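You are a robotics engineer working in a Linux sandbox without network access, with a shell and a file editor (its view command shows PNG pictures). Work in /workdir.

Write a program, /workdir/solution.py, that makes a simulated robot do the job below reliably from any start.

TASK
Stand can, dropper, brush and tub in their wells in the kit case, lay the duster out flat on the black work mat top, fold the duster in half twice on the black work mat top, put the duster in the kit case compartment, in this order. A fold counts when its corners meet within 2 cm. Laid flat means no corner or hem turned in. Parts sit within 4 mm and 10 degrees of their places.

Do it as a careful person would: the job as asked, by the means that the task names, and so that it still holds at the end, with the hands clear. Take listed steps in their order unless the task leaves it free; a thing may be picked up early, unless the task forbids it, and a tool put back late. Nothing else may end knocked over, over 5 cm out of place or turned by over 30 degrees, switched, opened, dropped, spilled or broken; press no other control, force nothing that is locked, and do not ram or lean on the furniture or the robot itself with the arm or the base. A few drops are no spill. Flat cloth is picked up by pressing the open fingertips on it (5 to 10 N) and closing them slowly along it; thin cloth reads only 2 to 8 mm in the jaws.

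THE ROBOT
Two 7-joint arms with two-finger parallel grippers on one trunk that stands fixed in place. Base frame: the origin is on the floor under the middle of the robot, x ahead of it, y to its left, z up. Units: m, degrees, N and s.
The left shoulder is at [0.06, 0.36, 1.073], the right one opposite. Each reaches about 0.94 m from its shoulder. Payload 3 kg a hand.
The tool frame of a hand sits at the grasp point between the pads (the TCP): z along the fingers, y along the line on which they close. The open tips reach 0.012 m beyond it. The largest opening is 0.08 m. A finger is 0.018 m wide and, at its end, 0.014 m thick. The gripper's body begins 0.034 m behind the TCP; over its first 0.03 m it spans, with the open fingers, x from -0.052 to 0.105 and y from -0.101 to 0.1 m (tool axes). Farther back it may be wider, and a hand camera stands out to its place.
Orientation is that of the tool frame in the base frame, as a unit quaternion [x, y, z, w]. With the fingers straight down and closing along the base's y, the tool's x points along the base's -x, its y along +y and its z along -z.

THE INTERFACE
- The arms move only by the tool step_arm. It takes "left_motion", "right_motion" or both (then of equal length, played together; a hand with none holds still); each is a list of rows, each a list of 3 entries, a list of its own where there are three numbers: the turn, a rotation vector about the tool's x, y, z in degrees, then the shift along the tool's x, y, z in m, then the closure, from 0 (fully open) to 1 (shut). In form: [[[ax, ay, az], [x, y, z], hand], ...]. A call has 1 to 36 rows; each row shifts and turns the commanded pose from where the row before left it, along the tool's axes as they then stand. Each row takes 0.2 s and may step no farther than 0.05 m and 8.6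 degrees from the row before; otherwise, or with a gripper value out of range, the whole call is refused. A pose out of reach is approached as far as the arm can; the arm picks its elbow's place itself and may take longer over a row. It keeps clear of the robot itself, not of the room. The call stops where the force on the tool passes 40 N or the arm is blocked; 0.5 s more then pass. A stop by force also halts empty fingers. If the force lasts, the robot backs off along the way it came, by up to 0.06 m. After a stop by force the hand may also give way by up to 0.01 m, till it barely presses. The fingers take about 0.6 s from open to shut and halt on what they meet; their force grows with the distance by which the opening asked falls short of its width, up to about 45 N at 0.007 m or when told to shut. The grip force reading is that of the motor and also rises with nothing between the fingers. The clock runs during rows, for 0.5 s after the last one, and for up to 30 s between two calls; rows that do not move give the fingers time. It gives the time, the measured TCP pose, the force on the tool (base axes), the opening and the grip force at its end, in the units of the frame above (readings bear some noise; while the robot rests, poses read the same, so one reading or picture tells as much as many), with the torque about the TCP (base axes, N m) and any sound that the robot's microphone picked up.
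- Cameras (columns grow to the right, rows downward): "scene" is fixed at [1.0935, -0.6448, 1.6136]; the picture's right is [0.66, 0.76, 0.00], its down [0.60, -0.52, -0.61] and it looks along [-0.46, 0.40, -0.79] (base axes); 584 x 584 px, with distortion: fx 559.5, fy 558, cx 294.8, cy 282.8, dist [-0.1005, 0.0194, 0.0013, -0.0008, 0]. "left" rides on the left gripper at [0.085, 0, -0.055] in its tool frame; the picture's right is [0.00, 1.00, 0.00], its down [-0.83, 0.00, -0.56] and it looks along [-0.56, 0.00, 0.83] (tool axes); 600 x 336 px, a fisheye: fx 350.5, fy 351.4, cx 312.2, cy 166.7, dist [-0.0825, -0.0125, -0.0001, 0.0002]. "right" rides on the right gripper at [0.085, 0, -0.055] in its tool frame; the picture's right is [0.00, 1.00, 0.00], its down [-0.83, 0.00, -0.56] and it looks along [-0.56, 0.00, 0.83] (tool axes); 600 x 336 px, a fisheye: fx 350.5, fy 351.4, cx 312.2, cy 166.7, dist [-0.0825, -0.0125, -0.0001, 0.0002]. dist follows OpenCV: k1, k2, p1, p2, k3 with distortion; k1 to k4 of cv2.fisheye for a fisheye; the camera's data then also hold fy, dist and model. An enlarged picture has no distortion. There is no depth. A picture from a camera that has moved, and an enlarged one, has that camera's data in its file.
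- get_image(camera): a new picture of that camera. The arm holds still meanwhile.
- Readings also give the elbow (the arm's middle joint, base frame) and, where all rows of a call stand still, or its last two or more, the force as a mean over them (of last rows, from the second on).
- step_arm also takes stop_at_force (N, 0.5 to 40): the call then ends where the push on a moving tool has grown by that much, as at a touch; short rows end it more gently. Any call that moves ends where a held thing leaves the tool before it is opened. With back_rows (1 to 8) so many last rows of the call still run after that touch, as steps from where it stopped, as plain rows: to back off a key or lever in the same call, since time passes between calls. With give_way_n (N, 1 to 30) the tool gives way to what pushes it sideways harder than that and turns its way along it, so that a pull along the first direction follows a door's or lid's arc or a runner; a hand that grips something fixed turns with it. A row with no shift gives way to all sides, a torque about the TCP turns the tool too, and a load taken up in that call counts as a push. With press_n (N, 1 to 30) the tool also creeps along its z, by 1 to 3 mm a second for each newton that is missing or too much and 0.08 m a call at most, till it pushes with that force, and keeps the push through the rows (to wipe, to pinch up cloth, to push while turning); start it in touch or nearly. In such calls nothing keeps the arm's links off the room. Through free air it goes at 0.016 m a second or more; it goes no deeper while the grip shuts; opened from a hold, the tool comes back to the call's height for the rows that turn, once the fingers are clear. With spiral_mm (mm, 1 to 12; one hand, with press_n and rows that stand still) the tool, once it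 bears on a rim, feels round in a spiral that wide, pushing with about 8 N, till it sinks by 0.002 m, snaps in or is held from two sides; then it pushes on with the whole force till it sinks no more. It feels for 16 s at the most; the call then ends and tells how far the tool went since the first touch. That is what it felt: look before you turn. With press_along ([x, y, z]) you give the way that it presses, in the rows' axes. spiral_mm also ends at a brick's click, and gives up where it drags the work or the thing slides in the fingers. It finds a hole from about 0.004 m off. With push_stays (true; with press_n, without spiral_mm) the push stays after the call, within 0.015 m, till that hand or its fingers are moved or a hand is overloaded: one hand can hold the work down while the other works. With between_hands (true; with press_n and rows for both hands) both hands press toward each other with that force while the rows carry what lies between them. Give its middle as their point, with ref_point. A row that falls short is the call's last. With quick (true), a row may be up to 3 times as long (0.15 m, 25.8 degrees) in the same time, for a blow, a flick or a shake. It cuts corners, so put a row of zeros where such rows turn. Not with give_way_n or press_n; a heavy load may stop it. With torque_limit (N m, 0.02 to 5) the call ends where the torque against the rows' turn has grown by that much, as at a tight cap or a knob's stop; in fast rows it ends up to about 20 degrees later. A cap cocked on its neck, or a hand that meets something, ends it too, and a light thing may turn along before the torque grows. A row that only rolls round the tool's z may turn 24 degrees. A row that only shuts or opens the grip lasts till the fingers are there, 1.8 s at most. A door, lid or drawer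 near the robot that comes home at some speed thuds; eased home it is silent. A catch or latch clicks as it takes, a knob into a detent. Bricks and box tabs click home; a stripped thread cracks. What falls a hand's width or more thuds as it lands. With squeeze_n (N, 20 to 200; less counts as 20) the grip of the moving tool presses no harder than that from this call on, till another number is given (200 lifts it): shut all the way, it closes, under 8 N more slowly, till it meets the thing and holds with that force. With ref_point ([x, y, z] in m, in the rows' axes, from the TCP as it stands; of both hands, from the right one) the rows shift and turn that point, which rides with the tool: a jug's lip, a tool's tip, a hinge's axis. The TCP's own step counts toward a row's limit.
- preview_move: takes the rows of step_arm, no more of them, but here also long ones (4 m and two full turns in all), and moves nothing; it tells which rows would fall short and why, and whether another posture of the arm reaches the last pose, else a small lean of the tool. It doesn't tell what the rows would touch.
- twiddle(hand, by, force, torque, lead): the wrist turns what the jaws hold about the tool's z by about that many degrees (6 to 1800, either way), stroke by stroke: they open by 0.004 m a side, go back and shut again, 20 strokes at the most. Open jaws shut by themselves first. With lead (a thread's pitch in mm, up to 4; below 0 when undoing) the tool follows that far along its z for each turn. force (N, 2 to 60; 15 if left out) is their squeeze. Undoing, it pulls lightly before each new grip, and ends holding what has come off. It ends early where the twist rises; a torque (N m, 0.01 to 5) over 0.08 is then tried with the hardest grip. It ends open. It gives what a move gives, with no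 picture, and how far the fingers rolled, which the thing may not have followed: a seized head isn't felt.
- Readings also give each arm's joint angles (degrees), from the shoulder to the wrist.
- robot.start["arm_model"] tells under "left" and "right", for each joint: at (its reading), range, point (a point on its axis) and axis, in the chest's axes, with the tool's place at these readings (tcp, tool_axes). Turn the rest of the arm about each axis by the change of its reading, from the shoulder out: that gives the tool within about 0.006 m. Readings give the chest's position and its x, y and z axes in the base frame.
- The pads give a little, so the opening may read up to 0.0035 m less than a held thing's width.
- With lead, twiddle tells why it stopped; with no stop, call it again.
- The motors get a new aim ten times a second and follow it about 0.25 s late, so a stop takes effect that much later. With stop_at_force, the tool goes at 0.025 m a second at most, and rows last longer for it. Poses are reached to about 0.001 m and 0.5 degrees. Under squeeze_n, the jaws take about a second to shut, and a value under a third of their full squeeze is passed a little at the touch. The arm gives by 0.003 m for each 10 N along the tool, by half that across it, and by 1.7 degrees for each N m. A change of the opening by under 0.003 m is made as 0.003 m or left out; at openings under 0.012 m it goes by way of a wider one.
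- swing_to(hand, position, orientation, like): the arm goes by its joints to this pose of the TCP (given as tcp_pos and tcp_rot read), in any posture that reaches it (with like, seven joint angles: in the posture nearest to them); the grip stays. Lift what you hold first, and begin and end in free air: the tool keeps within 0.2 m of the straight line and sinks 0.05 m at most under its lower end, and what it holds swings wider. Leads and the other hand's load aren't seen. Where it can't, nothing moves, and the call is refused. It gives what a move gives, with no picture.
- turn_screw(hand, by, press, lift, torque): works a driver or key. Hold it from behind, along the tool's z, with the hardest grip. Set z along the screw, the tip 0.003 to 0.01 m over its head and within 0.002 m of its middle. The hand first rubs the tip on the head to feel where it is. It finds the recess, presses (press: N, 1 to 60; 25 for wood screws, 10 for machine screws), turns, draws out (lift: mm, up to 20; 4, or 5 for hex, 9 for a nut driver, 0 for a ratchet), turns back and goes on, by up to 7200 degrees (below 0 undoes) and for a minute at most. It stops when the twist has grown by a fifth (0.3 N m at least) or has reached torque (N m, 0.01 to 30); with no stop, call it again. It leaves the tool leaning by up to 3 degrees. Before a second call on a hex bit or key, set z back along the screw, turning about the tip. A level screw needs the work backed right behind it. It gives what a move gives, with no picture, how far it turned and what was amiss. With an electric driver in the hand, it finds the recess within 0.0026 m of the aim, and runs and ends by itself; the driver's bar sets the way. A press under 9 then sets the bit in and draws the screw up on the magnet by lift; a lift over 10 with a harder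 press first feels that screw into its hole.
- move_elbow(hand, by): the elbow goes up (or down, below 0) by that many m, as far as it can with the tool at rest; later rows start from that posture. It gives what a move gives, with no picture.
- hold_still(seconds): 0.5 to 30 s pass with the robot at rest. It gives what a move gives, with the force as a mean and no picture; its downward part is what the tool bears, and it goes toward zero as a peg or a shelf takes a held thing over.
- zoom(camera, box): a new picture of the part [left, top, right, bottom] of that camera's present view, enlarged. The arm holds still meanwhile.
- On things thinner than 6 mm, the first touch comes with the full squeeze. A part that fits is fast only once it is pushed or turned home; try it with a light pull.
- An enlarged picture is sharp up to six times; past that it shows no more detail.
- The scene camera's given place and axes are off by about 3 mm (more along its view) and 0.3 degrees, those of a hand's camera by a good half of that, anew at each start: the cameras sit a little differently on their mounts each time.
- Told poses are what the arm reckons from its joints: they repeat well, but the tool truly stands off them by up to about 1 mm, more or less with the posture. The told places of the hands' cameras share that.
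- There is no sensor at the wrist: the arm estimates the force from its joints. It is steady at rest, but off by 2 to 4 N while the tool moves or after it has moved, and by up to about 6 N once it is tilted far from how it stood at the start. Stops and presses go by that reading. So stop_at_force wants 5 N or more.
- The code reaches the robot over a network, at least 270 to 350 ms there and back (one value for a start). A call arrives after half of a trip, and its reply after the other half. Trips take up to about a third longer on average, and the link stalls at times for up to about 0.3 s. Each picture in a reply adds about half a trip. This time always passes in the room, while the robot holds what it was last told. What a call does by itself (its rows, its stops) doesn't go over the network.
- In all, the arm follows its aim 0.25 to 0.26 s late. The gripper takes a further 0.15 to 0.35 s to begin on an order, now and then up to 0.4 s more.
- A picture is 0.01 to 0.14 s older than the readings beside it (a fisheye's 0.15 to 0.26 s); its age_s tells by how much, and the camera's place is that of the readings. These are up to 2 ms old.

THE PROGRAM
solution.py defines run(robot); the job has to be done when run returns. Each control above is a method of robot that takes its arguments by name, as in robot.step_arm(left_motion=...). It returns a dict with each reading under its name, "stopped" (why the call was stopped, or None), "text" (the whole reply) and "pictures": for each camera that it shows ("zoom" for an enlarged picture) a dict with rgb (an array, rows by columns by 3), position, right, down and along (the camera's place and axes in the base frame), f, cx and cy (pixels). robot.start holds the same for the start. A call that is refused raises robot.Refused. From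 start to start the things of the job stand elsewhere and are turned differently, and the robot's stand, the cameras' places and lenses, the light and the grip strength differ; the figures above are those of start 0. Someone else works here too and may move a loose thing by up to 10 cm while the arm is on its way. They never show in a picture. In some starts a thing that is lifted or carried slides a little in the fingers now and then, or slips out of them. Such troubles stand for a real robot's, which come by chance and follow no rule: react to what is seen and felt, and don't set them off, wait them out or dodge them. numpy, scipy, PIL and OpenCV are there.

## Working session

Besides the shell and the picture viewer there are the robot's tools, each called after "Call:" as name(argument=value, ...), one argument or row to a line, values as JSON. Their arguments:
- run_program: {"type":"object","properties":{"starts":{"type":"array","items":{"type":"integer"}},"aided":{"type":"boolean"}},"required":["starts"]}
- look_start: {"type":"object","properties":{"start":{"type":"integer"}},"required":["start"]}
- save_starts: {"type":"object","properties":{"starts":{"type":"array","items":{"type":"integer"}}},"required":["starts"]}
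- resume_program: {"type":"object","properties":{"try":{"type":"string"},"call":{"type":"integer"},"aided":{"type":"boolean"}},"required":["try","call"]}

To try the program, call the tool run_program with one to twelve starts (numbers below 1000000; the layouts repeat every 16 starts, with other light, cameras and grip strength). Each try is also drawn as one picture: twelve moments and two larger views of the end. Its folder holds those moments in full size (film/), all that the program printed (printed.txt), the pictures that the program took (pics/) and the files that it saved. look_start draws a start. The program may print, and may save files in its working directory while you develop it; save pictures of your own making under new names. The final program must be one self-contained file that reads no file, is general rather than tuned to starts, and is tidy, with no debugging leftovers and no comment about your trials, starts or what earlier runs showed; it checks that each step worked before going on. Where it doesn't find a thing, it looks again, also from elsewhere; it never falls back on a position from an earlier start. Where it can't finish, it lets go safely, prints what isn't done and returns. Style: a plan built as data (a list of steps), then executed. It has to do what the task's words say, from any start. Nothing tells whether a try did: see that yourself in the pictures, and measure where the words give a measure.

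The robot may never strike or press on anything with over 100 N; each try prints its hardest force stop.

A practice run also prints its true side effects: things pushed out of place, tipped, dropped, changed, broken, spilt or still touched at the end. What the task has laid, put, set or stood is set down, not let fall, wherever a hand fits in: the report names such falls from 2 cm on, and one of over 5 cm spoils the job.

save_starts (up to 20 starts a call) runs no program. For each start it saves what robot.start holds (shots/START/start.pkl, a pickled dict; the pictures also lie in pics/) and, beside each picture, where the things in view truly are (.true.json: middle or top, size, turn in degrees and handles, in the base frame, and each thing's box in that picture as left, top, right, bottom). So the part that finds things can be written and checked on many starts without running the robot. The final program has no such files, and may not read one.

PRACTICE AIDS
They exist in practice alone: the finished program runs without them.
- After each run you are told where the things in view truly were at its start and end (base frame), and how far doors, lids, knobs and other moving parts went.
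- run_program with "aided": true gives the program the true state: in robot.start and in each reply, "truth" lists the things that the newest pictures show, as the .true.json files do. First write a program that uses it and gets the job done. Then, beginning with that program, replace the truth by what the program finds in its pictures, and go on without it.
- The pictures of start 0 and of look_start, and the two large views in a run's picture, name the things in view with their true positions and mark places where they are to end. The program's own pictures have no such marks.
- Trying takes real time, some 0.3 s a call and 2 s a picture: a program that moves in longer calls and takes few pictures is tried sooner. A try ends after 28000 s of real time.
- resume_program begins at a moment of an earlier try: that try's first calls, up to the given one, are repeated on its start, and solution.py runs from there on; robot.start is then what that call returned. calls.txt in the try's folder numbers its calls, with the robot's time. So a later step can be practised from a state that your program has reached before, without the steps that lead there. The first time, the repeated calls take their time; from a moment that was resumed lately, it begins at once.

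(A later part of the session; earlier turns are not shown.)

```bash
cd /workdir; ls; wc -l src/*.py; cat src/60_duster.py
```

```text
dev
pics
runs
shots
solution.py
src
start0
   75 src/00_head.py
   70 src/10_view.py
  289 src/20_find.py
   60 src/25_outline.py
  214 src/30_arms.py
  451 src/40_parts.py
  189 src/50_cloth.py
  231 src/60_duster.py
   60 src/80_plan.py
 1639 total


# ---------------------------------------------------------------- spreading, folding and stowing the duster

RUMPLED, OPEN, FLAT, STRIP, SQUARE, STOWED = range(6)               # how far the duster has got
ASIDE = Pose(np.array([0.52, 0.25, 1.04]), -90.0, opening=GAP)      # where the left hand waits
FOLD_HEADING = 160      # the first fold is laid down this way, so that both hands reach the second
STRIP_GAP = 0.06        # a pinch of two layers gathers this much
WHOLE, HALF = (0.255, 0.28), (0.108, 0.156)                         # the lengths of a spread and of a folded side


class Duster:
    """Spreads the duster on the mat, folds it and stows it."""

    def __init__(self, bench):
        self.bench, self.arms, self.eyes = bench, bench.arms, bench.eyes
        self.hands = Hands(bench.arms)
        self.outline = None
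        self.stage = RUMPLED

    def has_got_to(self, stage):
        return self.stage >= stage

    def on_mat(self, x, y, z):
        """A point counted from the mat's middle, along the base's axes."""
        return np.r_[self.bench.mat.origin + [x, y], z]

    def margin(self, points):
        """How far inside the mat's edge the outermost of the points lies."""
        return MAT_SIDE / 2 - np.abs(self.bench.mat.from_base(points)).max()

    def looks(self, stage):
        """Whether the outline last seen fits a stage."""
        outline = self.outline
        if stage == STOWED:
            return within(self.bench.case.from_base(outline.rim), CASE_COMPARTMENT, -0.004).all()
        if stage == SQUARE:
            return outline.share < 0.31
        if stage == STRIP:
            return 0.46 < outline.share < 0.56 and outline.has_sides(HALF, (0.24, 0.29))
        if stage == FLAT:
            return (outline.share > 0.97 and outline.has_sides(WHOLE, WHOLE) and outline.bluntest_corner() < 109
                    and self.margin(outline.rim) > -0.006)
        return stage == RUMPLED or outline.share > 0.66 and self.margin(outline.middle) > 0

    def look(self, around, radius=0.2):
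        """Look down on a place; tells whether the duster is there, all of it in view."""
        now = self.arms.pose
        above = {hand: pose.raised_to(max(pose.at[2], TRAVEL_Z)) for hand, pose in now.items()}
        aside = ASIDE.shifted([0, max(around[1] + 0.1, 0), 0])
        self.arms.move({"left": [above["left"], above["left"].toward(aside, 0.25), aside],
                        "right": [above["right"], above["right"],
                                  looking_at(around - [0.04, 0, 0], 2.5 * radius, 0, opening=GAP)]}, step=0.048)
        for hand in SHOULDERS:
            self.arms.unwind(hand)
        view = self.eyes.zoom("right", around, radius)
        self.outline = find_duster(view, around, 1.3 * radius)
        return self.outline is not None and view.shows(self.outline.rim, border=4).all()

    def find(self, around=None):
        """Get the duster's outline where it is thought to be; else wherever a view of the whole bench shows it."""
        if around is not None and self.look(around):
            return
        for view in self.bench.overviews():
            rough = self.outline or find_duster(view, np.r_[np.mean(BENCH, 0), CLOTH_Z], 0.7, 0.003)
            if rough and (self.look(rough.middle) or self.outline and self.look(self.outline.middle, 0.24)):
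                return
            self.outline = None
        raise Trouble("the duster is not to be seen")

    def judge(self, aim, around=None):
        """Look at the duster, on the mat unless told otherwise, and note how far it has got, up to an aim."""
        self.find(self.on_mat(0, 0, MAT_Z) if around is None else around)
        self.stage = next(filter(self.looks, range(aim, -1, -1)))

    def lift_from_dish(self):
        """Pinch the two near corners, clear of the dish's walls, and lift them till the duster hangs spread."""
        corners = self.outline.corners()
        forward = bearing(corners[2] + corners[3] - corners[0] - corners[1])
        ahead, left = heading(forward), heading(forward + 90)
        depth = (self.outline.rim @ ahead).min() + 0.034 + 0.003 * self.hands.misses
        self.hands.pinch({hand: nip(hand, corner + ahead * (depth - corner @ ahead) + inset * left, forward, yaw, gap,
                                    (0, 12), 0.762)
                          for hand, corner, inset, yaw, gap in (("left", corners[0], -0.012, -90, 0.026),
                                                                ("right", corners[1], 0.017, 90, 0.035))})
        start = self.hands.middle()
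        self.hands.carry([self.hands.placed(start + 0.01 * ahead, start[2] + 0.06)], step=0.02)
        self.hands.held = {hand: Pose(start + [0, side * 0.116, 0], -90 * side) for hand, side in zip(SHOULDERS, (1, -1))}
        self.hands.carry([self.hands.placed(start - [0, 0.05, 0], 1.02)], step=0.035)

    def take_near_corners(self):
        """Pinch the near corners, close to their side edges. Returns the heading faced and how deep the pinches are."""
        corners = self.outline.corners()
        forward = bearing(corners[0] - corners[1]) - 90
        ahead, left = heading(forward), heading(forward + 90)
        nips = {}
        for hand, corner, side in zip(SHOULDERS, corners, (1, -1)):
            edge = (self.outline.beside(corner, -40 * side) - corner) @ left
            point = corner + ahead * (0.010 + 0.004 * (self.hands.misses % 3) + GAP / 2) + left * (edge - side * 0.013)
            nips[hand] = nip(hand, point, forward, -side * 110)
        self.hands.pinch(nips, dict.fromkeys(SHOULDERS, -ahead))
        return forward, (self.hands.middle() - corners[:2].mean(0)) @ ahead

    def lay_away(self, turn=0.0):
        """Drape the hanging duster away from the robot, so that its free edge lies flat on the near side."""
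        stations = ((-0.16, 1.03, 0), (-0.15, 0.995, 0), (-0.06, 0.91, 10), (0.02, 0.845, 20), (0.07, 0.795, 25))
        way = drawn_in([self.hands.placed(self.on_mat(x, 0.01, 0), z, turn, lean * heading(0)) for x, z, lean in stations])
        self.hands.carry(way[:1], step=0.035)
        self.hands.carry(way[1:])
        self.hands.release(opening=GAP)

    def open_out(self):
        """Lift the duster by its near corners, so that the rest falls open, and lay it on the mat."""
        self.find(self.outline and self.outline.middle)
        if self.bench.mat.from_base(self.outline.middle)[1] > MAT_SIDE / 2:
            self.lift_from_dish()
            self.lay_away()
        else:
            forward, _ = self.take_near_corners()
            self.hands.lift(0.04, DUSTER_SIDE)
            self.lay_away(-forward)
        self.judge(OPEN)

    def pull_taut(self):
        """Draw the near corners back and apart, till the sides and the near edge have no slack."""
        corners = self.outline.corners()
        left = unit(corners[0] - corners[1])
        apart = np.clip(DUSTER_SIDE - np.linalg.norm(corners[0] - corners[1]), 0, 0.04) / 2 + 0.002
        back = np.cross(UP, left)
        nips, ways = {}, {}
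        for hand, near, far, side in zip(SHOULDERS, corners, corners[::-1], (1, -1)):
            nips[hand] = nip(hand, near - 0.012 * back - 0.012 * side * left, bearing(back), -90 * side, 0)
            slack = np.clip(DUSTER_SIDE - np.linalg.norm(near - far), 0, 0.04)
            ways[hand] = back * (slack + np.clip(self.margin(near + slack * back) - 0.005, 0, 0.008)) + side * apart * left
        self.hands.tug(nips, ways)

    def lay_flat(self):
        """Take the near corners, drape the duster toward the robot and pull it taut."""
        forward, inset = self.take_near_corners()
        length, toward = DUSTER_SIDE - inset, heading(180)
        self.hands.lift(0.04, length + 0.03)
        self.hands.drape(steep_drape(length, 0.008), self.on_mat(inset - 0.133, 0.012, 0.768), toward, -forward, step=0.022)
        self.hands.unpinch(dict.fromkeys(SHOULDERS, toward))
        self.judge(OPEN)
        for _ in range(2):
            if self.stage < FLAT and self.outline.share > 0.88:
                self.pull_taut()
                self.judge(FLAT)
        if self.stage < FLAT:
            self.stage = RUMPLED        # the far corners fall open when it is lifted next, the near ones the time after

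    def fold_once(self):
        """Pinch both ends of the middle line, lift it till the halves hang together, and drape them."""
        corners = self.outline.corners()
        left, right = (corners[0] + corners[3]) / 2, (corners[1] + corners[2]) / 2
        line = bearing(left - right)
        self.hands.pinch({hand: nip(hand, end + 0.002 * heading(line - 90) - side * 0.02 * heading(line), line + 90, -90 * side)
                          for hand, end, side in zip(SHOULDERS, (left, right), (1, -1))})
        length, toward = (DUSTER_SIDE - GAP) / 2, heading(FOLD_HEADING)
        self.hands.lift(0.04, length + 0.03)
        self.hands.drape(steep_drape(length, 0.012), self.on_mat(-0.045, 0.012, 0.761) + toward * (length - DUSTER_SIDE / 4),
                         toward, FOLD_HEADING - 90 - line, trail=12)
        self.hands.release(toward)
        self.judge(STRIP)

    def bulges(self, hand, toward):
        """Whether the lowest layer has caught on a hand's front finger, and so loops out ahead of it."""
        pose, view = self.arms.pose[hand], self.eyes.look(hand)
        ahead = 0.006 * np.sign(pose.turn.inv().apply(toward)[1])
        below_finger = pose.at + pose.turn.apply([(0.009, ahead, z) for z in np.arange(0.012, 0.03, 0.001)])
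        return view.sample(below_finger, colour_map(view, "yellow")).mean() > 0.08

    def fold_again(self):
        """Fold the strip as the sheet was folded: the left hand at its closed edge, the right at the open one."""
        corners = self.outline.corners(FOLD_HEADING + 180)
        closed, opened = corners[:2].mean(0), corners[2:].mean(0)
        toward = unit(corners[2] - corners[3])
        across = np.cross(toward, UP)

        # The hands lean apart to clear each other; the right one little, so that its fingertips press both layers.
        self.hands.pinch({hand: nip(hand, point, bearing(toward), bearing(across) - 90 - 90 * np.sign(lean), STRIP_GAP,
                                    -lean * across[:2], TOUCH_Z + 0.001, leeway=0)
                          for hand, point, lean in (("left", closed - 0.010 * across, 24.5), ("right", opened + 0.013 * across, -6))},
                         thickest=0.0055, leeway=0)
        length, turn = (DUSTER_SIDE - STRIP_GAP) / 2 + 0.005, -10
        toward = heading(bearing(toward) + turn)
        drape = partial(self.hands.drape, end=self.on_mat(-0.06, -0.09, 0.765), toward=toward, turn=turn, trail=20)
        self.hands.lift(0.04, length + 0.03)
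        drape(trailing_drape(length))
        for _ in range(2):
            caught = [hand for hand in SHOULDERS if self.bulges(hand, toward)]
            if not caught:
                break
            self.hands.grip_anew(caught)
            drape([(0.04, 0.6 * length), (0.1, length + 0.03), *trailing_drape(length)])
        self.hands.release(toward, 0.04, 0.015)
        self.judge(SQUARE)

    def stow(self):
        """Take the folded duster by its last fold and draw it, its front well clear of the wall, into the compartment."""
        case, rim, middle = self.bench.case, self.outline.rim, self.outline.middle
        corners = self.outline.corners(FOLD_HEADING - 90)
        out, along = heading(bearing(corners[0] - corners[1]) + 90), heading(case.yaw - 90)
        edge = middle + out * ((rim - middle) @ out)[np.abs(np.cross(rim - middle, out)[:, 2]) < 0.012].max()
        gap = 0.025 + 0.006 * self.hands.misses     # a wider pinch would draw the upper half over the lower
        self.hands.pinch({"right": nip("right", edge + (0.006 - gap / 2) * out, bearing(out), -30, gap, -8 * out[:2], TOUCH_Z + 0.002)},
                         {"right": out}, thinnest=0.001 if self.hands.misses else 0.003)
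        turn = (bearing(along) - bearing(out) + 180) % 360 - 180
        x, wall = np.mean(CASE_COMPARTMENT, 0)[0] + 0.004, CASE_OUTLINE[1][1]
        stations = ((0.11, 0.785, 0), (0.07, 0.815, -8), (0.035, 0.835, -12), (-0.02, 0.835, -12), (-0.08, 0.815, -8),
                    (-0.125, 0.785, 0), (-0.158, 0.765, 8))
        self.hands.carry([self.hands.placed(self.hands.middle() + 0.02 * out, 0.775)]
                         + [self.hands.placed(case.to_base(x, wall + y, 0), z, turn, lean * along) for y, z, lean in stations],
                         step=0.011)
        self.hands.release(opening=0.022)
        self.judge(STOWED, case.to_base(x, 0, MAT_Z))

    def recover(self):
        """After a mishap: lay down what the hands still hold, and look how the duster lies."""
        arms, hands = self.arms, self.hands
        arms.read(arms.robot.hold_still(seconds=0.5))
        height = max((arms.pose[hand].at[2] for hand in hands.held), default=0)
        if height > 0.82:
            hands.held = {hand: arms.pose[hand].opened(0) for hand in hands.held if hands.holds(hand)}
            if hands.held:
                self.lay_away()
        elif height > 0.775:
            hands.release()
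        elif hands.held:
            hands.unpinch(hands.outward)
        self.judge(self.stage, self.outline and self.outline.middle)
```

```bash
cd /workdir; cat src/50_cloth.py; cat src/80_plan.py
```

```text
# ---------------------------------------------------------------- handling cloth

GAP = 0.04              # the width of cloth that a pinch gathers
TOUCH_Z = 0.7575        # the TCP's height with the fingertips on cloth that lies on the mat
YAWS = {"left": (-250, 90), "right": (-130, 200)}
LEEWAY = 60             # the degrees by which a hand may lean to reach farther
NOWHERE = dict.fromkeys(SHOULDERS, np.zeros(3))


def in_reach(hand, pose, leeway=LEEWAY, level=np.zeros(3)):
    """The pose leaned away from the shoulder, about its fingertips, till the arm reaches it; `level` stays level."""
    tips = pose.at + 0.012 * pose.pointing
    away = tips - SHOULDERS[hand]
    away = unit((away - away @ level * level)[:2])
    for extra in range(0, leeway + 1, 2):
        leaned = replace(pose, lean=np.add(pose.lean[:2], extra * away))
        leaned = replace(leaned, at=tips - 0.012 * leaned.pointing)
        if reach_left(hand, leaned) >= 0.012:
            break
    return leaned


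def drawn_in(way, leeway=LEEWAY):
    """A list of {hand: pose}, moved toward the robot as far as the arms need."""
    for by in np.arange(0, 0.08, 0.004):
        moved = [{hand: pose.shifted(by * heading(160)) for hand, pose in poses.items()} for poses in way]
        if min(reach_left(hand, in_reach(hand, pose, leeway)) for poses in moved for hand, pose in poses.items()) >= 0.006:
            break
    return moved


def nip(hand, point, across, yaw, gap=GAP, lean=(0.0, 0.0), z=TOUCH_Z, leeway=LEEWAY):
    """The pose with the open fingertips on the cloth round a point, closing along a heading, at about that yaw."""
    yaw = min((y for y in across + 90 + 180 * np.arange(-4, 4) if YAWS[hand][0] < y < YAWS[hand][1]),
              key=lambda y: abs(y - yaw))
    pose = Pose(np.r_[point[:2], z - 0.012], yaw, lean, gap)
    pose = in_reach(hand, pose.shifted(-0.012 * pose.pointing), leeway, heading(across) * (gap > 0))
    return pose.shifted(0.009 * abs(pose.turn.as_matrix()[2, 0]) * UP)


def steep_drape(length, drag):
    """Stations (how far before its end, how far above) of a way that sets hanging cloth down on its lower edge."""
    arc = ((length + 0.014, length + 0.022), (length + 0.012, length), (0.62 * length + 0.004, 0.7 * length),
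           (0.27 * length + 0.004, 0.37 * length), (0, 0.08 * length), (-drag, 0))
    return [(back + drag, up) for back, up in arc]


def trailing_drape(length):
    """Stations of a way that first trails the lower edges over the mat, so that none of several layers tucks in."""
    return [(length + 0.075, length + 0.02), (length + 0.04, length - 0.022), (length - 0.01, length - 0.022),
            (0.52 * length, 0.5 * length), (0.012, 0.08 * length), (0, 0)]


class Hands:
    """Pinches, drapes and lets go of cloth with one hand or both."""

    def __init__(self, arms):
        self.arms = arms
        self.nips = {}          # how each hand was to be set on the cloth
        self.outward = NOWHERE  # the side of the finger that slid, where only one did
        self.held = {}          # the pose at which each hand pinched
        self.leeway = LEEWAY
        self.misses = 0         # pinches that have failed in a row

    def go(self, poses, step=0.025):
        """Lead the hands through a list of {hand: pose}."""
        self.arms.move({hand: [in_reach(hand, at[hand], self.leeway) for at in poses] for hand in poses[0]}, step)

    def hover(self, nips):
        """Bring the open hands over their nips, each from its own side."""
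        now, middle = self.arms.pose, np.mean([pose.at for pose in nips.values()], 0)
        apart = {hand: pose.raised_to(TRAVEL_Z).shifted(0.04 * unit(pose.at - middle)) for hand, pose in nips.items()}
        self.go([{hand: now[hand].raised_to(max(now[hand].at[2], TRAVEL_Z)) for hand in nips},
                 {hand: in_reach(hand, pose) for hand, pose in apart.items()},
                 {hand: pose.shifted(0.06 * UP) for hand, pose in nips.items()},
                 {hand: pose.shifted(0.022 * UP) for hand, pose in nips.items()}], step=0.045)

    def press(self, ways, force):
        """Follow poses with the fingertips pressed down."""
        down = unit(sum(self.arms.pose[hand].turn.inv().apply(-UP) for hand in ways))
        self.arms.play(ways, press_n=force, press_along=down.tolist())

    def touch(self, nips, leeway=LEEWAY):
        """Set the fingertips down on the cloth; returns the poses reached."""
        self.leeway = leeway
        self.hover(nips)
        self.arms.play({hand: [pose] for hand, pose in nips.items()}, step=0.006, stop_at_force=7)
        return {hand: self.arms.pose[hand].opened(pose.opening) for hand, pose in nips.items()}

    def rise(self, hands):
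        self.arms.play({hand: [self.arms.pose[hand].shifted(rise * UP) for rise in (0.02, 0.1)] for hand in hands})

    def tug(self, nips, ways):
        """Draw the cloth over the mat under the shut fingertips."""
        self.press({hand: [pose.shifted(ways[hand] * share) for share in (0, 0, 0, 0, *np.linspace(0.125, 1, 8))]
                    for hand, pose in self.touch(nips).items()}, 4)
        self.rise(nips)

    def pinch(self, nips, outward=NOWHERE, thinnest=0.001, thickest=FULL_OPENING, leeway=LEEWAY):
        """Press the fingertips on the cloth and close them slowly; with `outward`, only the outer finger slides."""
        arms = self.arms
        self.held, self.nips, self.outward = self.touch(nips, leeway), nips, outward
        steps = int(max(pose.opening - 0.008 for pose in nips.values()) / 0.0045)
        self.press({hand: [pose.opened(w).shifted(outward[hand] * (w - pose.opening) / 2)
                           for w in [pose.opening] * 4 + [*np.linspace(pose.opening, 0.008, steps + 1)[1:], 0, 0, 0]]
                    for hand, pose in self.held.items()}, 7)
        for _ in range(4):
            ways = {hand: way for hand in nips if (way := self.regrip(hand, thickest))}
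            if ways:
                arms.play(ways)
        self.held = {hand: arms.pose[hand].opened(0) for hand in nips}
        for hand in nips:
            if not thinnest < arms.width(hand) <= thickest:
                self.misses += 1
                raise Trouble(f"the {hand} hand has pinched {1000 * arms.width(hand):.1f} mm of cloth")
        self.misses = 0

    def regrip(self, hand, thickest):
        """The poses that grip anew where the jaws have halted on a bunch and so hold loosely; else none."""
        pose, width = self.arms.pose[hand], self.arms.width(hand)
        if width > thickest:
            eased = pose.raised_to(self.nips[hand].at[2] + 0.003)
            return [eased.opened(w) for w in (0.016, 0.016, 0.016, 0.011, 0.006, 0, 0, 0)]
        if self.arms.reply[hand + "_gripper_force"] < 11:
            return [pose.opened(w) for w in [max(width + 0.002, 0.005)] * 3 + [0] * 5]
        return []

    def grip_anew(self, hands):
        """Ease the jaws round cloth that rests on the mat, so that no layer stays caught on a fingertip."""
        self.arms.move({hand: [self.arms.pose[hand].opened(w) for w in [0.009] * 3 + [0] * 4] for hand in hands})

    def holds(self, hand):
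        return self.arms.width(hand) > 0.001

    def check_hold(self):
        for hand in self.held:
            if not self.holds(hand):
                raise Trouble(f"the duster is not in the {hand} hand")

    def middle(self):
        return np.mean([pose.at for pose in self.held.values()], 0)

    def placed(self, point, z, turn=0.0, lean=np.zeros(3)):
        """The holding hands, as far apart as they pinched, with their middle at a point and a height."""
        about = Rotation.from_euler("z", turn, degrees=True)
        return {hand: Pose(np.r_[point[:2], z] + about.apply((pose.at - self.middle()) * [1, 1, 0]), pose.yaw + turn,
                           (about.apply([*pose.lean[:2], 0]) + lean)[:2]) for hand, pose in self.held.items()}

    def carry(self, poses, step=0.025):
        self.go(poses, step)
        self.check_hold()

    def lift(self, *rises):
        start = self.middle()
        self.carry([self.placed(start, start[2] + rise) for rise in rises])

    def drape(self, stations, end, toward, turn, trail=0.0, step=0.018):
        """Lay hanging cloth down along a direction, with the fingers trailing by some degrees, up to an end point."""
        way = drawn_in([self.placed(end - toward * back, end[2] + up, turn, -trail * toward) for back, up in stations],
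                       self.leeway)
        self.carry(way[:1])
        self.carry(way[1:], step)

    def release(self, outward=np.zeros(3), opening=0.03, sweep=0.0):
        """Open and rise; with `outward`, only the outer finger moves, and then the inner one sweeps the loop over."""
        ways = {}
        for hand in self.held:
            way = [self.arms.pose[hand].opened(w).shifted(outward * w / 2)
                   for w in opening * np.array([0.25, 0.5, 0.75, 1, 1, 1])]
            ways[hand] = way + [way[-1].shifted(share * sweep * outward + rise * UP)
                                for share, rise in ((0.5, 0.006), (1, 0.012), (1, 0.03), (1, 0.1))]
        self.held = {}
        self.arms.play(ways)

    def unpinch(self, outward):
        """Let go by undoing the pinch: the fingertips stroke the gathered cloth flat."""
        arms, nips = self.arms, {hand: self.nips[hand] for hand in self.held}
        arms.play({hand: [arms.pose[hand].shifted(-0.008 * outward[hand]).raised_to(pose.at[2])]
                   for hand, pose in nips.items()}, step=0.005)
        ways = {}
        for hand, pose in nips.items():
            widest = pose.opening + (0.012 if outward[hand].any() else 0.003)
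            ways[hand] = [arms.pose[hand].opened(w).shifted(outward[hand] * w / 2)
                          for w in [0, 0, 0, *np.linspace(0.008, widest, 10), widest]]
        self.press(ways, 4 if any(outward[hand].any() for hand in nips) else 6)
        self.held = {}
        self.rise(nips)


# ---------------------------------------------------------------- the plan

@dataclass(frozen=True, eq=False)
class Step:
    name: str
    act: Callable           # does the step and looks at the outcome
    done: Callable          # tells, from what was last seen, whether the step is done
    recover: Callable       # makes things safe after the step has failed
    tries: int


def plan(bench):
    parts, duster = Parts(bench), Duster(bench)

    def stow_and_look_over():
        duster.stow()
        parts.check_wells()

    return [
        Step("find the mat and the case", bench.get_bearings, bench.has_bearings, bench.clear_hands, 3),
        *(Step(f"stand the {part.name} in its well", partial(parts.stand, part), partial(parts.is_seated, part),
               parts.recover, 16) for part in PARTS),
        *(Step(name, act, partial(duster.has_got_to, stage), duster.recover, tries) for name, act, stage, tries in (
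            ("open the duster out on the mat", duster.open_out, OPEN, 8),
            ("lay the duster flat", duster.lay_flat, FLAT, 8),
            ("fold the duster once", duster.fold_once, STRIP, 4),
            ("fold the duster again", duster.fold_again, SQUARE, 4),
            ("put the duster in the compartment", stow_and_look_over, STOWED, 4)))]


def execute(steps, mishaps):
    """Do the first step that is not done, again and again, till none is left or one has had all its tries."""
    tried, failed = Counter(), None
    while step := failed or next((step for step in steps if not step.done()), None):
        try:
            if failed:
                failed = None
                step.recover()
            elif tried[step] < step.tries:
                step.act()
                if not step.done():
                    raise Trouble("it does not look right")
                tried[step] += 1
            else:
                return
        except mishaps as mishap:
            print(f"{step.name}: {mishap}")
            tried[step] += 1
            failed = step if tried[step] <= step.tries else None


def run(robot):
    bench = Bench(robot)
    steps = plan(bench)
    execute(steps, (Trouble, robot.Refused))
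    bench.clear_hands()
    undone = [step.name for step in steps if not step.done()]
    print("not done: " + "; ".join(undone) if undone else "all done")
```

```bash
cd /workdir; cat src/30_arms.py; cat dev/x_all.py; cat dev/g.sh dev/x_g1.py
```

```text
# ---------------------------------------------------------------- the arms

class Trouble(Exception):
    """A step did not go as planned."""


DOWN = Rotation.from_quat([0, 1, 0, 0])
FULL_OPENING = 0.08
SHOULDERS = {"left": np.array([0.06, 0.36, 1.073]), "right": np.array([0.06, -0.36, 1.073])}
LENS = np.array([0.085, 0.0, -0.055])       # a hand camera's place in the tool frame


@dataclass(frozen=True, eq=False)
class Pose:
    """A hand's pose. At yaw 0 the jaws close along y; `lean` tilts the fingers toward +x and +y (degrees)."""
    at: np.ndarray
    yaw: float
    lean: tuple = (0.0, 0.0)
    opening: float = 0.0

    @property
    def turn(self):
        tilt = Rotation.from_rotvec(np.cross([*self.lean[:2], 0.0], UP), degrees=True)
        return tilt * Rotation.from_euler("z", self.yaw, degrees=True) * DOWN

    @property
    def pointing(self):
        return self.turn.apply(UP)

    def turned_to(self, turn):
        """This pose with another orientation, its yaw counted on from the present one."""
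        pointing = turn.apply(UP)
        lean = unit(pointing[:2]) * np.degrees(np.arccos(np.clip(-pointing[2], -1, 1)))
        extra = (turn.inv() * replace(self, lean=lean).turn).as_rotvec(degrees=True)[2]
        return replace(self, yaw=self.yaw + extra, lean=lean)

    def tipped(self, old, new):
        """This pose turned the shortest way that takes one direction to another."""
        return self.turned_to(Rotation.align_vectors([new], [old])[0] * self.turn)

    def shifted(self, by):
        return replace(self, at=self.at + np.asarray(by, float))

    def raised_to(self, z):
        return replace(self, at=np.r_[self.at[:2], z])

    def opened(self, opening):
        return replace(self, opening=opening)

    def toward(self, other, share):
        def mix(a, b):
            return np.add(a, share * np.subtract(b, a))
        return Pose(mix(self.at, other.at), mix(self.yaw, other.yaw), mix(self.lean[:2], other.lean[:2]),
                    mix(self.opening, other.opening))

    def degrees_to(self, other):
        return np.linalg.norm([other.yaw - self.yaw, *np.subtract(other.lean[:2], self.lean[:2])])


def looking_at(target, distance, yaw, lean=(0.0, 0.0), opening=FULL_OPENING):
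    """The pose whose camera has a target at that distance, in the part of its picture free of the fingers."""
    pose = Pose(np.asarray(target, float), yaw, lean, opening)
    sight = np.array([-np.sin(np.radians(28)), 0.0, np.cos(np.radians(28))])
    return pose.shifted(-pose.turn.apply(LENS + distance * sight))


def reach_left(hand, pose):
    """How much farther the arm could stretch at a pose."""
    pointing = pose.pointing
    to_shoulder = SHOULDERS[hand] - (pose.at - 0.207 * pointing)
    along = to_shoulder @ pointing
    return 0.708 - np.hypot(along, np.linalg.norm(to_shoulder - along * pointing) - 0.088)


class Arms:
    """Moves the hands through poses and keeps their last readings."""

    def __init__(self, robot):
        self.robot = robot
        self.pose = {hand: Pose(np.zeros(3), 0.0, opening=robot.start[hand + "_width"]) for hand in SHOULDERS}
        self.read(robot.start)

    def read(self, reply):
        self.reply = reply
        for hand, pose in self.pose.items():
            pose = pose.turned_to(Rotation.from_quat(reply[hand + "_tcp_rot"]))
            self.pose[hand] = replace(pose, at=np.array(reply[hand + "_tcp_pos"], float))

    def width(self, hand):
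        return self.reply[hand + "_width"]

    def rows(self, hand, poses):
        rows = []
        for a, b in zip([self.pose[hand], *poses], poses):
            back = a.turn.inv()
            rows.append([(back * b.turn).as_rotvec(degrees=True).tolist(), back.apply(b.at - a.at).tolist(),
                         float(np.clip(1 - b.opening / FULL_OPENING, 0, 1))])
        return rows

    def between(self, ways, step, degrees):
        """Fill in poses so that no row is longer than `step` or turns more than `degrees`."""
        filled = {hand: [self.pose[hand]] for hand in ways}
        for goals in zip(*ways.values()):
            legs = [(poses[-1], goal) for poses, goal in zip(filled.values(), goals)]
            count = int(max(max(np.linalg.norm(b.at - a.at) / step, a.degrees_to(b) / degrees) for a, b in legs)) + 1
            for poses, (a, b) in zip(filled.values(), legs):
                poses += [a.toward(b, (k + 1) / count) for k in range(count)]
        return {hand: poses[1:] for hand, poses in filled.items()}

    def play(self, ways, step=0.04, **options):
        """Lead each hand through its list of poses; tells why the motion was stopped, if it was."""
        filled = self.between(ways, step, 7.5)
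        for first in range(0, len(next(iter(filled.values()))), 36):
            batch = {hand: poses[first:first + 36] for hand, poses in filled.items()}
            reply = self.robot.step_arm(**{hand + "_motion": self.rows(hand, poses) for hand, poses in batch.items()},
                                        **options)
            self.pose.update({hand: poses[-1] for hand, poses in batch.items()})
            self.read(reply)
            if reply["stopped"]:
                return reply["stopped"]
            for hand, poses in batch.items():
                if "press_n" not in options and np.linalg.norm(self.pose[hand].at - poses[-1].at) > 0.014:
                    return f"the {hand} arm fell short"
        return None

    def move(self, ways, step=0.04, **options):
        """As `play`, where nothing should stop the hands."""
        stopped = self.play(ways, step, **options)
        if stopped:
            raise Trouble(stopped)

    def unwind(self, hand):
        """Bring an arm whose shoulder has wound up back to a plain posture. The hand must be high, in free air."""
        joints, pose = self.reply[hand + "_joint angles"], self.pose[hand]
        if max(abs(joints[0]), abs(joints[2])) > 55:
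            with suppress(self.robot.Refused):
                self.read(self.robot.swing_to(hand=hand, position=pose.at.tolist(), orientation=pose.turn.as_quat().tolist(),
                                              like=[0, 0, 0, 120, 0, 60, float(pose.yaw)]))

    def can_follow(self, hand, poses):
        rows = self.rows(hand, self.between({hand: poses}, 1.0, 45)[hand])
        return not any("fall short" in key for key in self.robot.preview_move(**{hand + "_motion": rows}))


class Eyes:
    """Takes pictures, with each camera's seat as far as it is known."""

    def __init__(self, robot, arms):
        self.robot, self.arms = robot, arms
        self.first = robot.start["pictures"]
        self.first_pose = dict(arms.pose)
        self.mount = {camera: None for camera in self.first}

    def look(self, camera):
        return View(self.robot.get_image(camera=camera)["pictures"][camera], self.mount[camera])

    def lens(self, camera):
        """The camera as it stands now, without a new picture."""
        picture = dict(self.first[camera])
        if camera in SHOULDERS:
            then, now = self.first_pose[camera], self.arms.pose[camera]
            turn = now.turn * then.turn.inv()
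            picture.update({axis: turn.apply(picture[axis]) for axis in ("right", "down", "along")},
                           position=now.at + turn.apply(picture["position"] - then.at))
        return View(picture)

    def zoom(self, camera, target, radius):
        """An enlarged picture of what lies within a radius of a target."""
        lens = self.lens(camera)
        size = np.array(lens.rgb.shape[1::-1])
        half = min(lens.focal[0] * radius / np.linalg.norm(target - lens.origin), size.min() / 2)
        middle = np.clip(lens.project(target), half, size - half)
        box = [int(v) for v in (*(middle - half), *(middle + half))]
        return View(self.robot.zoom(camera=camera, box=box)["pictures"]["zoom"], self.mount[camera])


# ---------------------------------------------------------------- keeping clear

def hand_boxes(opening):
    """The hand, with the space between its jaws, as boxes (low corner, high corner) in the tool frame."""
    boxes = [((-.022, -.102, -.060), (.022, .102, -.034)), ((-.032, -.102, -.126), (.032, .102, -.060)),
             ((-.052, -.022, -.110), (0.0, .022, -.050)), ((.073, -.016, -.090), (.114, .016, -.046)),
             ((.030, -.012, -.110), (.090, .012, -.070)), ((-.050, -.050, -.250), (.050, .050, -.110))]
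    for back, front, thickness in ((-.005, .012, .016), (-.020, -.005, .021), (-.034, -.020, .026)):
        outer = opening / 2 + thickness
        boxes.append(((-.0105, -outer, back), (.0105, outer, front)))
    return np.array(boxes)


def clearance(pose, points):
    """The gap between the hand and the nearest of the points, or the table."""
    boxes, turn = hand_boxes(pose.opening), pose.turn.as_matrix()
    middles, halves = boxes.mean(1), (boxes[:, 1] - boxes[:, 0]) / 2
    gap = pose.at[2] + (middles @ turn[2] - halves @ np.abs(turn[2])).min() - MAT_Z
    local = (points[np.linalg.norm(points - pose.at, axis=1) < 0.2] - pose.at) @ turn
    outside = np.abs(local[:, None] - middles) - halves
    return (np.linalg.norm(np.maximum(outside, 0), axis=-1) + np.minimum(outside.max(-1), 0)).min(initial=gap)


def part_skin(part, foot, axis=UP):
    """Points all over a part."""
    across = unit(np.cross(axis, [0.3, 0.5, 0.8]))
    spokes = Rotation.from_rotvec(np.outer(np.arange(0, 360, 30), axis), degrees=True).apply(across)
    heights = np.linspace(0, part.height, 11)[:, None, None]
    return np.r_[(foot + heights * axis + part.radius_at(heights) * spokes).reshape(-1, 3), [foot + part.height * axis]]


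def case_skin(case):
    """Points all over the rim of the case and its block of wells."""
    cells = grid(CASE_OUTLINE[0], np.add(CASE_OUTLINE[1], 0.003), 0.00645, 0).reshape(-1, 3)[:, :2]
    rim, block = cells[~within(cells, CASE_OUTLINE, 0.005)], cells[within(cells, CASE_BLOCK)][::2]
    return np.r_[case.to_base(*rim.T, CASE_RIM_Z), case.to_base(*block.T, CASE_BLOCK_Z)]
import json
def rec(**k): log('REC', json.dumps(k, default=lambda v: np.round(v, 5).tolist()))
def mm(v): return str((np.array(v)*1000).round().astype(int).tolist()).replace(' ', '')
def maxd(C): return round(max(np.linalg.norm(p-q) for p in C for q in C)*1000)
def by_place(C): return [int(np.argmax(C[:, :2] @ d)) for d in ((-1,1), (-1,-1), (1,-1), (1,1))]
STATE = dict(order=[0,1,2,3], notes=[], stage='')
def own():
    t = TRUTH.get('duster'); return None if t is None else np.array(t['own_corners'])[STATE['order']]
_judge = Duster.judge
def judge(self, aim, around=None):
    _judge(self, aim, around); o = self.outline; C = own()
    log('   JUDGE', aim, self.stage, round(o.share, 3), round(o.bluntest_corner()), TRUTH.get('duster'))
    if C is None: return
    if aim == FLAT: STATE['order'] = by_place(np.array(TRUTH['duster']['own_corners']))
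    rec(stage=STATE['stage'], tag='done', aim=aim, got=self.stage, C=own(), Q=o.corners(), n=self.arms.robot.n)
    F = np.array([-heading(FOLD_HEADING), heading(FOLD_HEADING-90)]).T
    if aim == STRIP: STATE['notes'].append(f"f1 {mm((C[3]-C[0])@F)}{mm((C[2]-C[1])@F)}")
    if aim == SQUARE: STATE['notes'].append(f"f2 {maxd(C)} {mm((C-C.mean(0))@F)}")
    if aim == STOWED: STATE['notes'].append(f"end {maxd(C)}")
Duster.judge = judge
_lift = Hands.lift
def lift(self, *rises):
    if STATE['stage'].startswith('fold') and PROBE and len(rises) > 1:
        _lift(self, rises[0]); rises = rises[1:]
        for c in SHOULDERS: self.arms.robot.get_image(camera=c)
        rec(stage=STATE['stage'], tag='lift', C=own(), **{h: self.arms.pose[h].at for h in SHOULDERS}, w=[self.arms.width(h) for h in SHOULDERS], n=self.arms.robot.n)
    _lift(self, *rises)
Hands.lift = lift
_pinch = Hands.pinch
def pinch(self, nips, *a, **k):
    try: _pinch(self, nips, *a, **k)
    finally:
        if STATE['stage'] in ('fold the duster again', 'put the duster in the compartment'): STATE['notes'].append('w' + '/'.join(f"{self.arms.width(h)*1e3:.1f}" for h in nips))
Hands.pinch = pinch
_bulges = Duster.bulges
def bulges(self, hand, toward):
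    r = _bulges(self, hand, toward); C = own()
    if r: STATE['notes'].append(f"bulge {hand} {maxd(C) if C is not None else ''}")
    return r
Duster.bulges = bulges
_plan = plan
def plan(bench):
    def wrap(step):
        def act():
            STATE['stage'] = step.name; log('=====', step.name, 'call', bench.arms.robot.n)
            try: step.act()
            except Exception as e:
                log('TROUBLE', traceback.format_exc() if not isinstance(e, Trouble) else e)
                raise Trouble(str(e).replace('; the commanded pose is now the measured one', '')[-70:]) if isinstance(e, Trouble) else e
        def recover():
            log('===== recover', step.name, 'call', bench.arms.robot.n); step.recover()
        return replace(step, act=act, recover=recover)
    return [wrap(s) for s in _plan(bench)]
_run = run
PROBE = True
def run(robot):
    try: _run(Spy(robot))
    except Exception as e:
        log(traceback.format_exc()); print('CRASH', repr(e)[:200])
    print(*STATE['notes'])
#!/bin/bash
cd /workdir; bash dev/res.sh "068_start4 068_start5 068_start6 068_start7 068_start9 068_start10 068_start14" dev/$1.py "V = $2"
def run(robot):
    b, D = resumed(robot, STRIP); A = b.arms; H = D.hands; STATE['order'] = [3, 2, 1, 0]
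    corners = D.outline.corners(FOLD_HEADING + 180)
    closed, opened = corners[:2].mean(0), corners[2:].mean(0)
    toward = unit(corners[2] - corners[3]); across = np.cross(toward, UP)
    def leaning(hand, point, lean, side):
        return nip(hand, point, bearing(toward), bearing(across) - 90 - 90 * side, V.get('gap', STRIP_GAP), -side * lean * across[:2], TOUCH_Z + 0.001, leeway=0)
    def both(il, ll, ir, lr): return {'left': leaning('left', closed - il * across, ll, 1), 'right': leaning('right', opened + ir * across, lr, -1)}
    def show(tag):
        for c in SHOULDERS: b.eyes.look(c)
        C = own(); t = unit(np.cross(UP, A.pose['left'].at - A.pose['right'].at)); a = np.cross(t, UP)
        if tag == 'lift': print(tag, mm((C - A.pose['right'].at) @ t), mm((C - A.pose['right'].at) @ a), [round(A.width(h) * 1e3, 1) for h in SHOULDERS], end=' ')
        else: print(tag, mm((C - C[3]) @ t), mm((C - C[3]) @ a), maxd(C), end=' ')
    if V.get('probe'):
        H.hover({h: p.shifted(0.03 * UP) for h, p in both(0, 24, 0, 24).items()})
        def ok(P):
            W = A.between({h: [p] for h, p in P.items()}, 0.1, 20)
            r = A.robot.preview_move(**{h+'_motion': A.rows(h, w) for h, w in W.items()}); t = ' '.join(str(v) for k, v in r.items() if 'fall short' in k)
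            return '.' if not t else 'c' if 'other arm' in t or 'meet' in t else 'r' if 'reach' in t else '?'
        print(round(np.linalg.norm(closed - opened), 3), *[f"{ll}/{ir}:" + ''.join(ok(both(0.01, ll, ir / 1000, lr)) for lr in (14, 10, 7, 4, 0)) for ll in (25, 15) for ir in (9, 13, 17, 21)])
    H.pinch(both(*V['nips']), thickest=0.0055, leeway=0)
    length, turn = (DUSTER_SIDE - V.get('gap', STRIP_GAP)) / 2 + 0.005, -10
    toward = heading(bearing(toward) + turn)
    if V.get('early'): H.lift(0.008); H.grip_anew(SHOULDERS)
    H.lift(0.04); show('lift'); H.lift(length + 0.03)
    H.drape(trailing_drape(length), end=D.on_mat(-0.06, -0.09, 0.765), toward=toward, turn=turn, trail=20); show('end')
```

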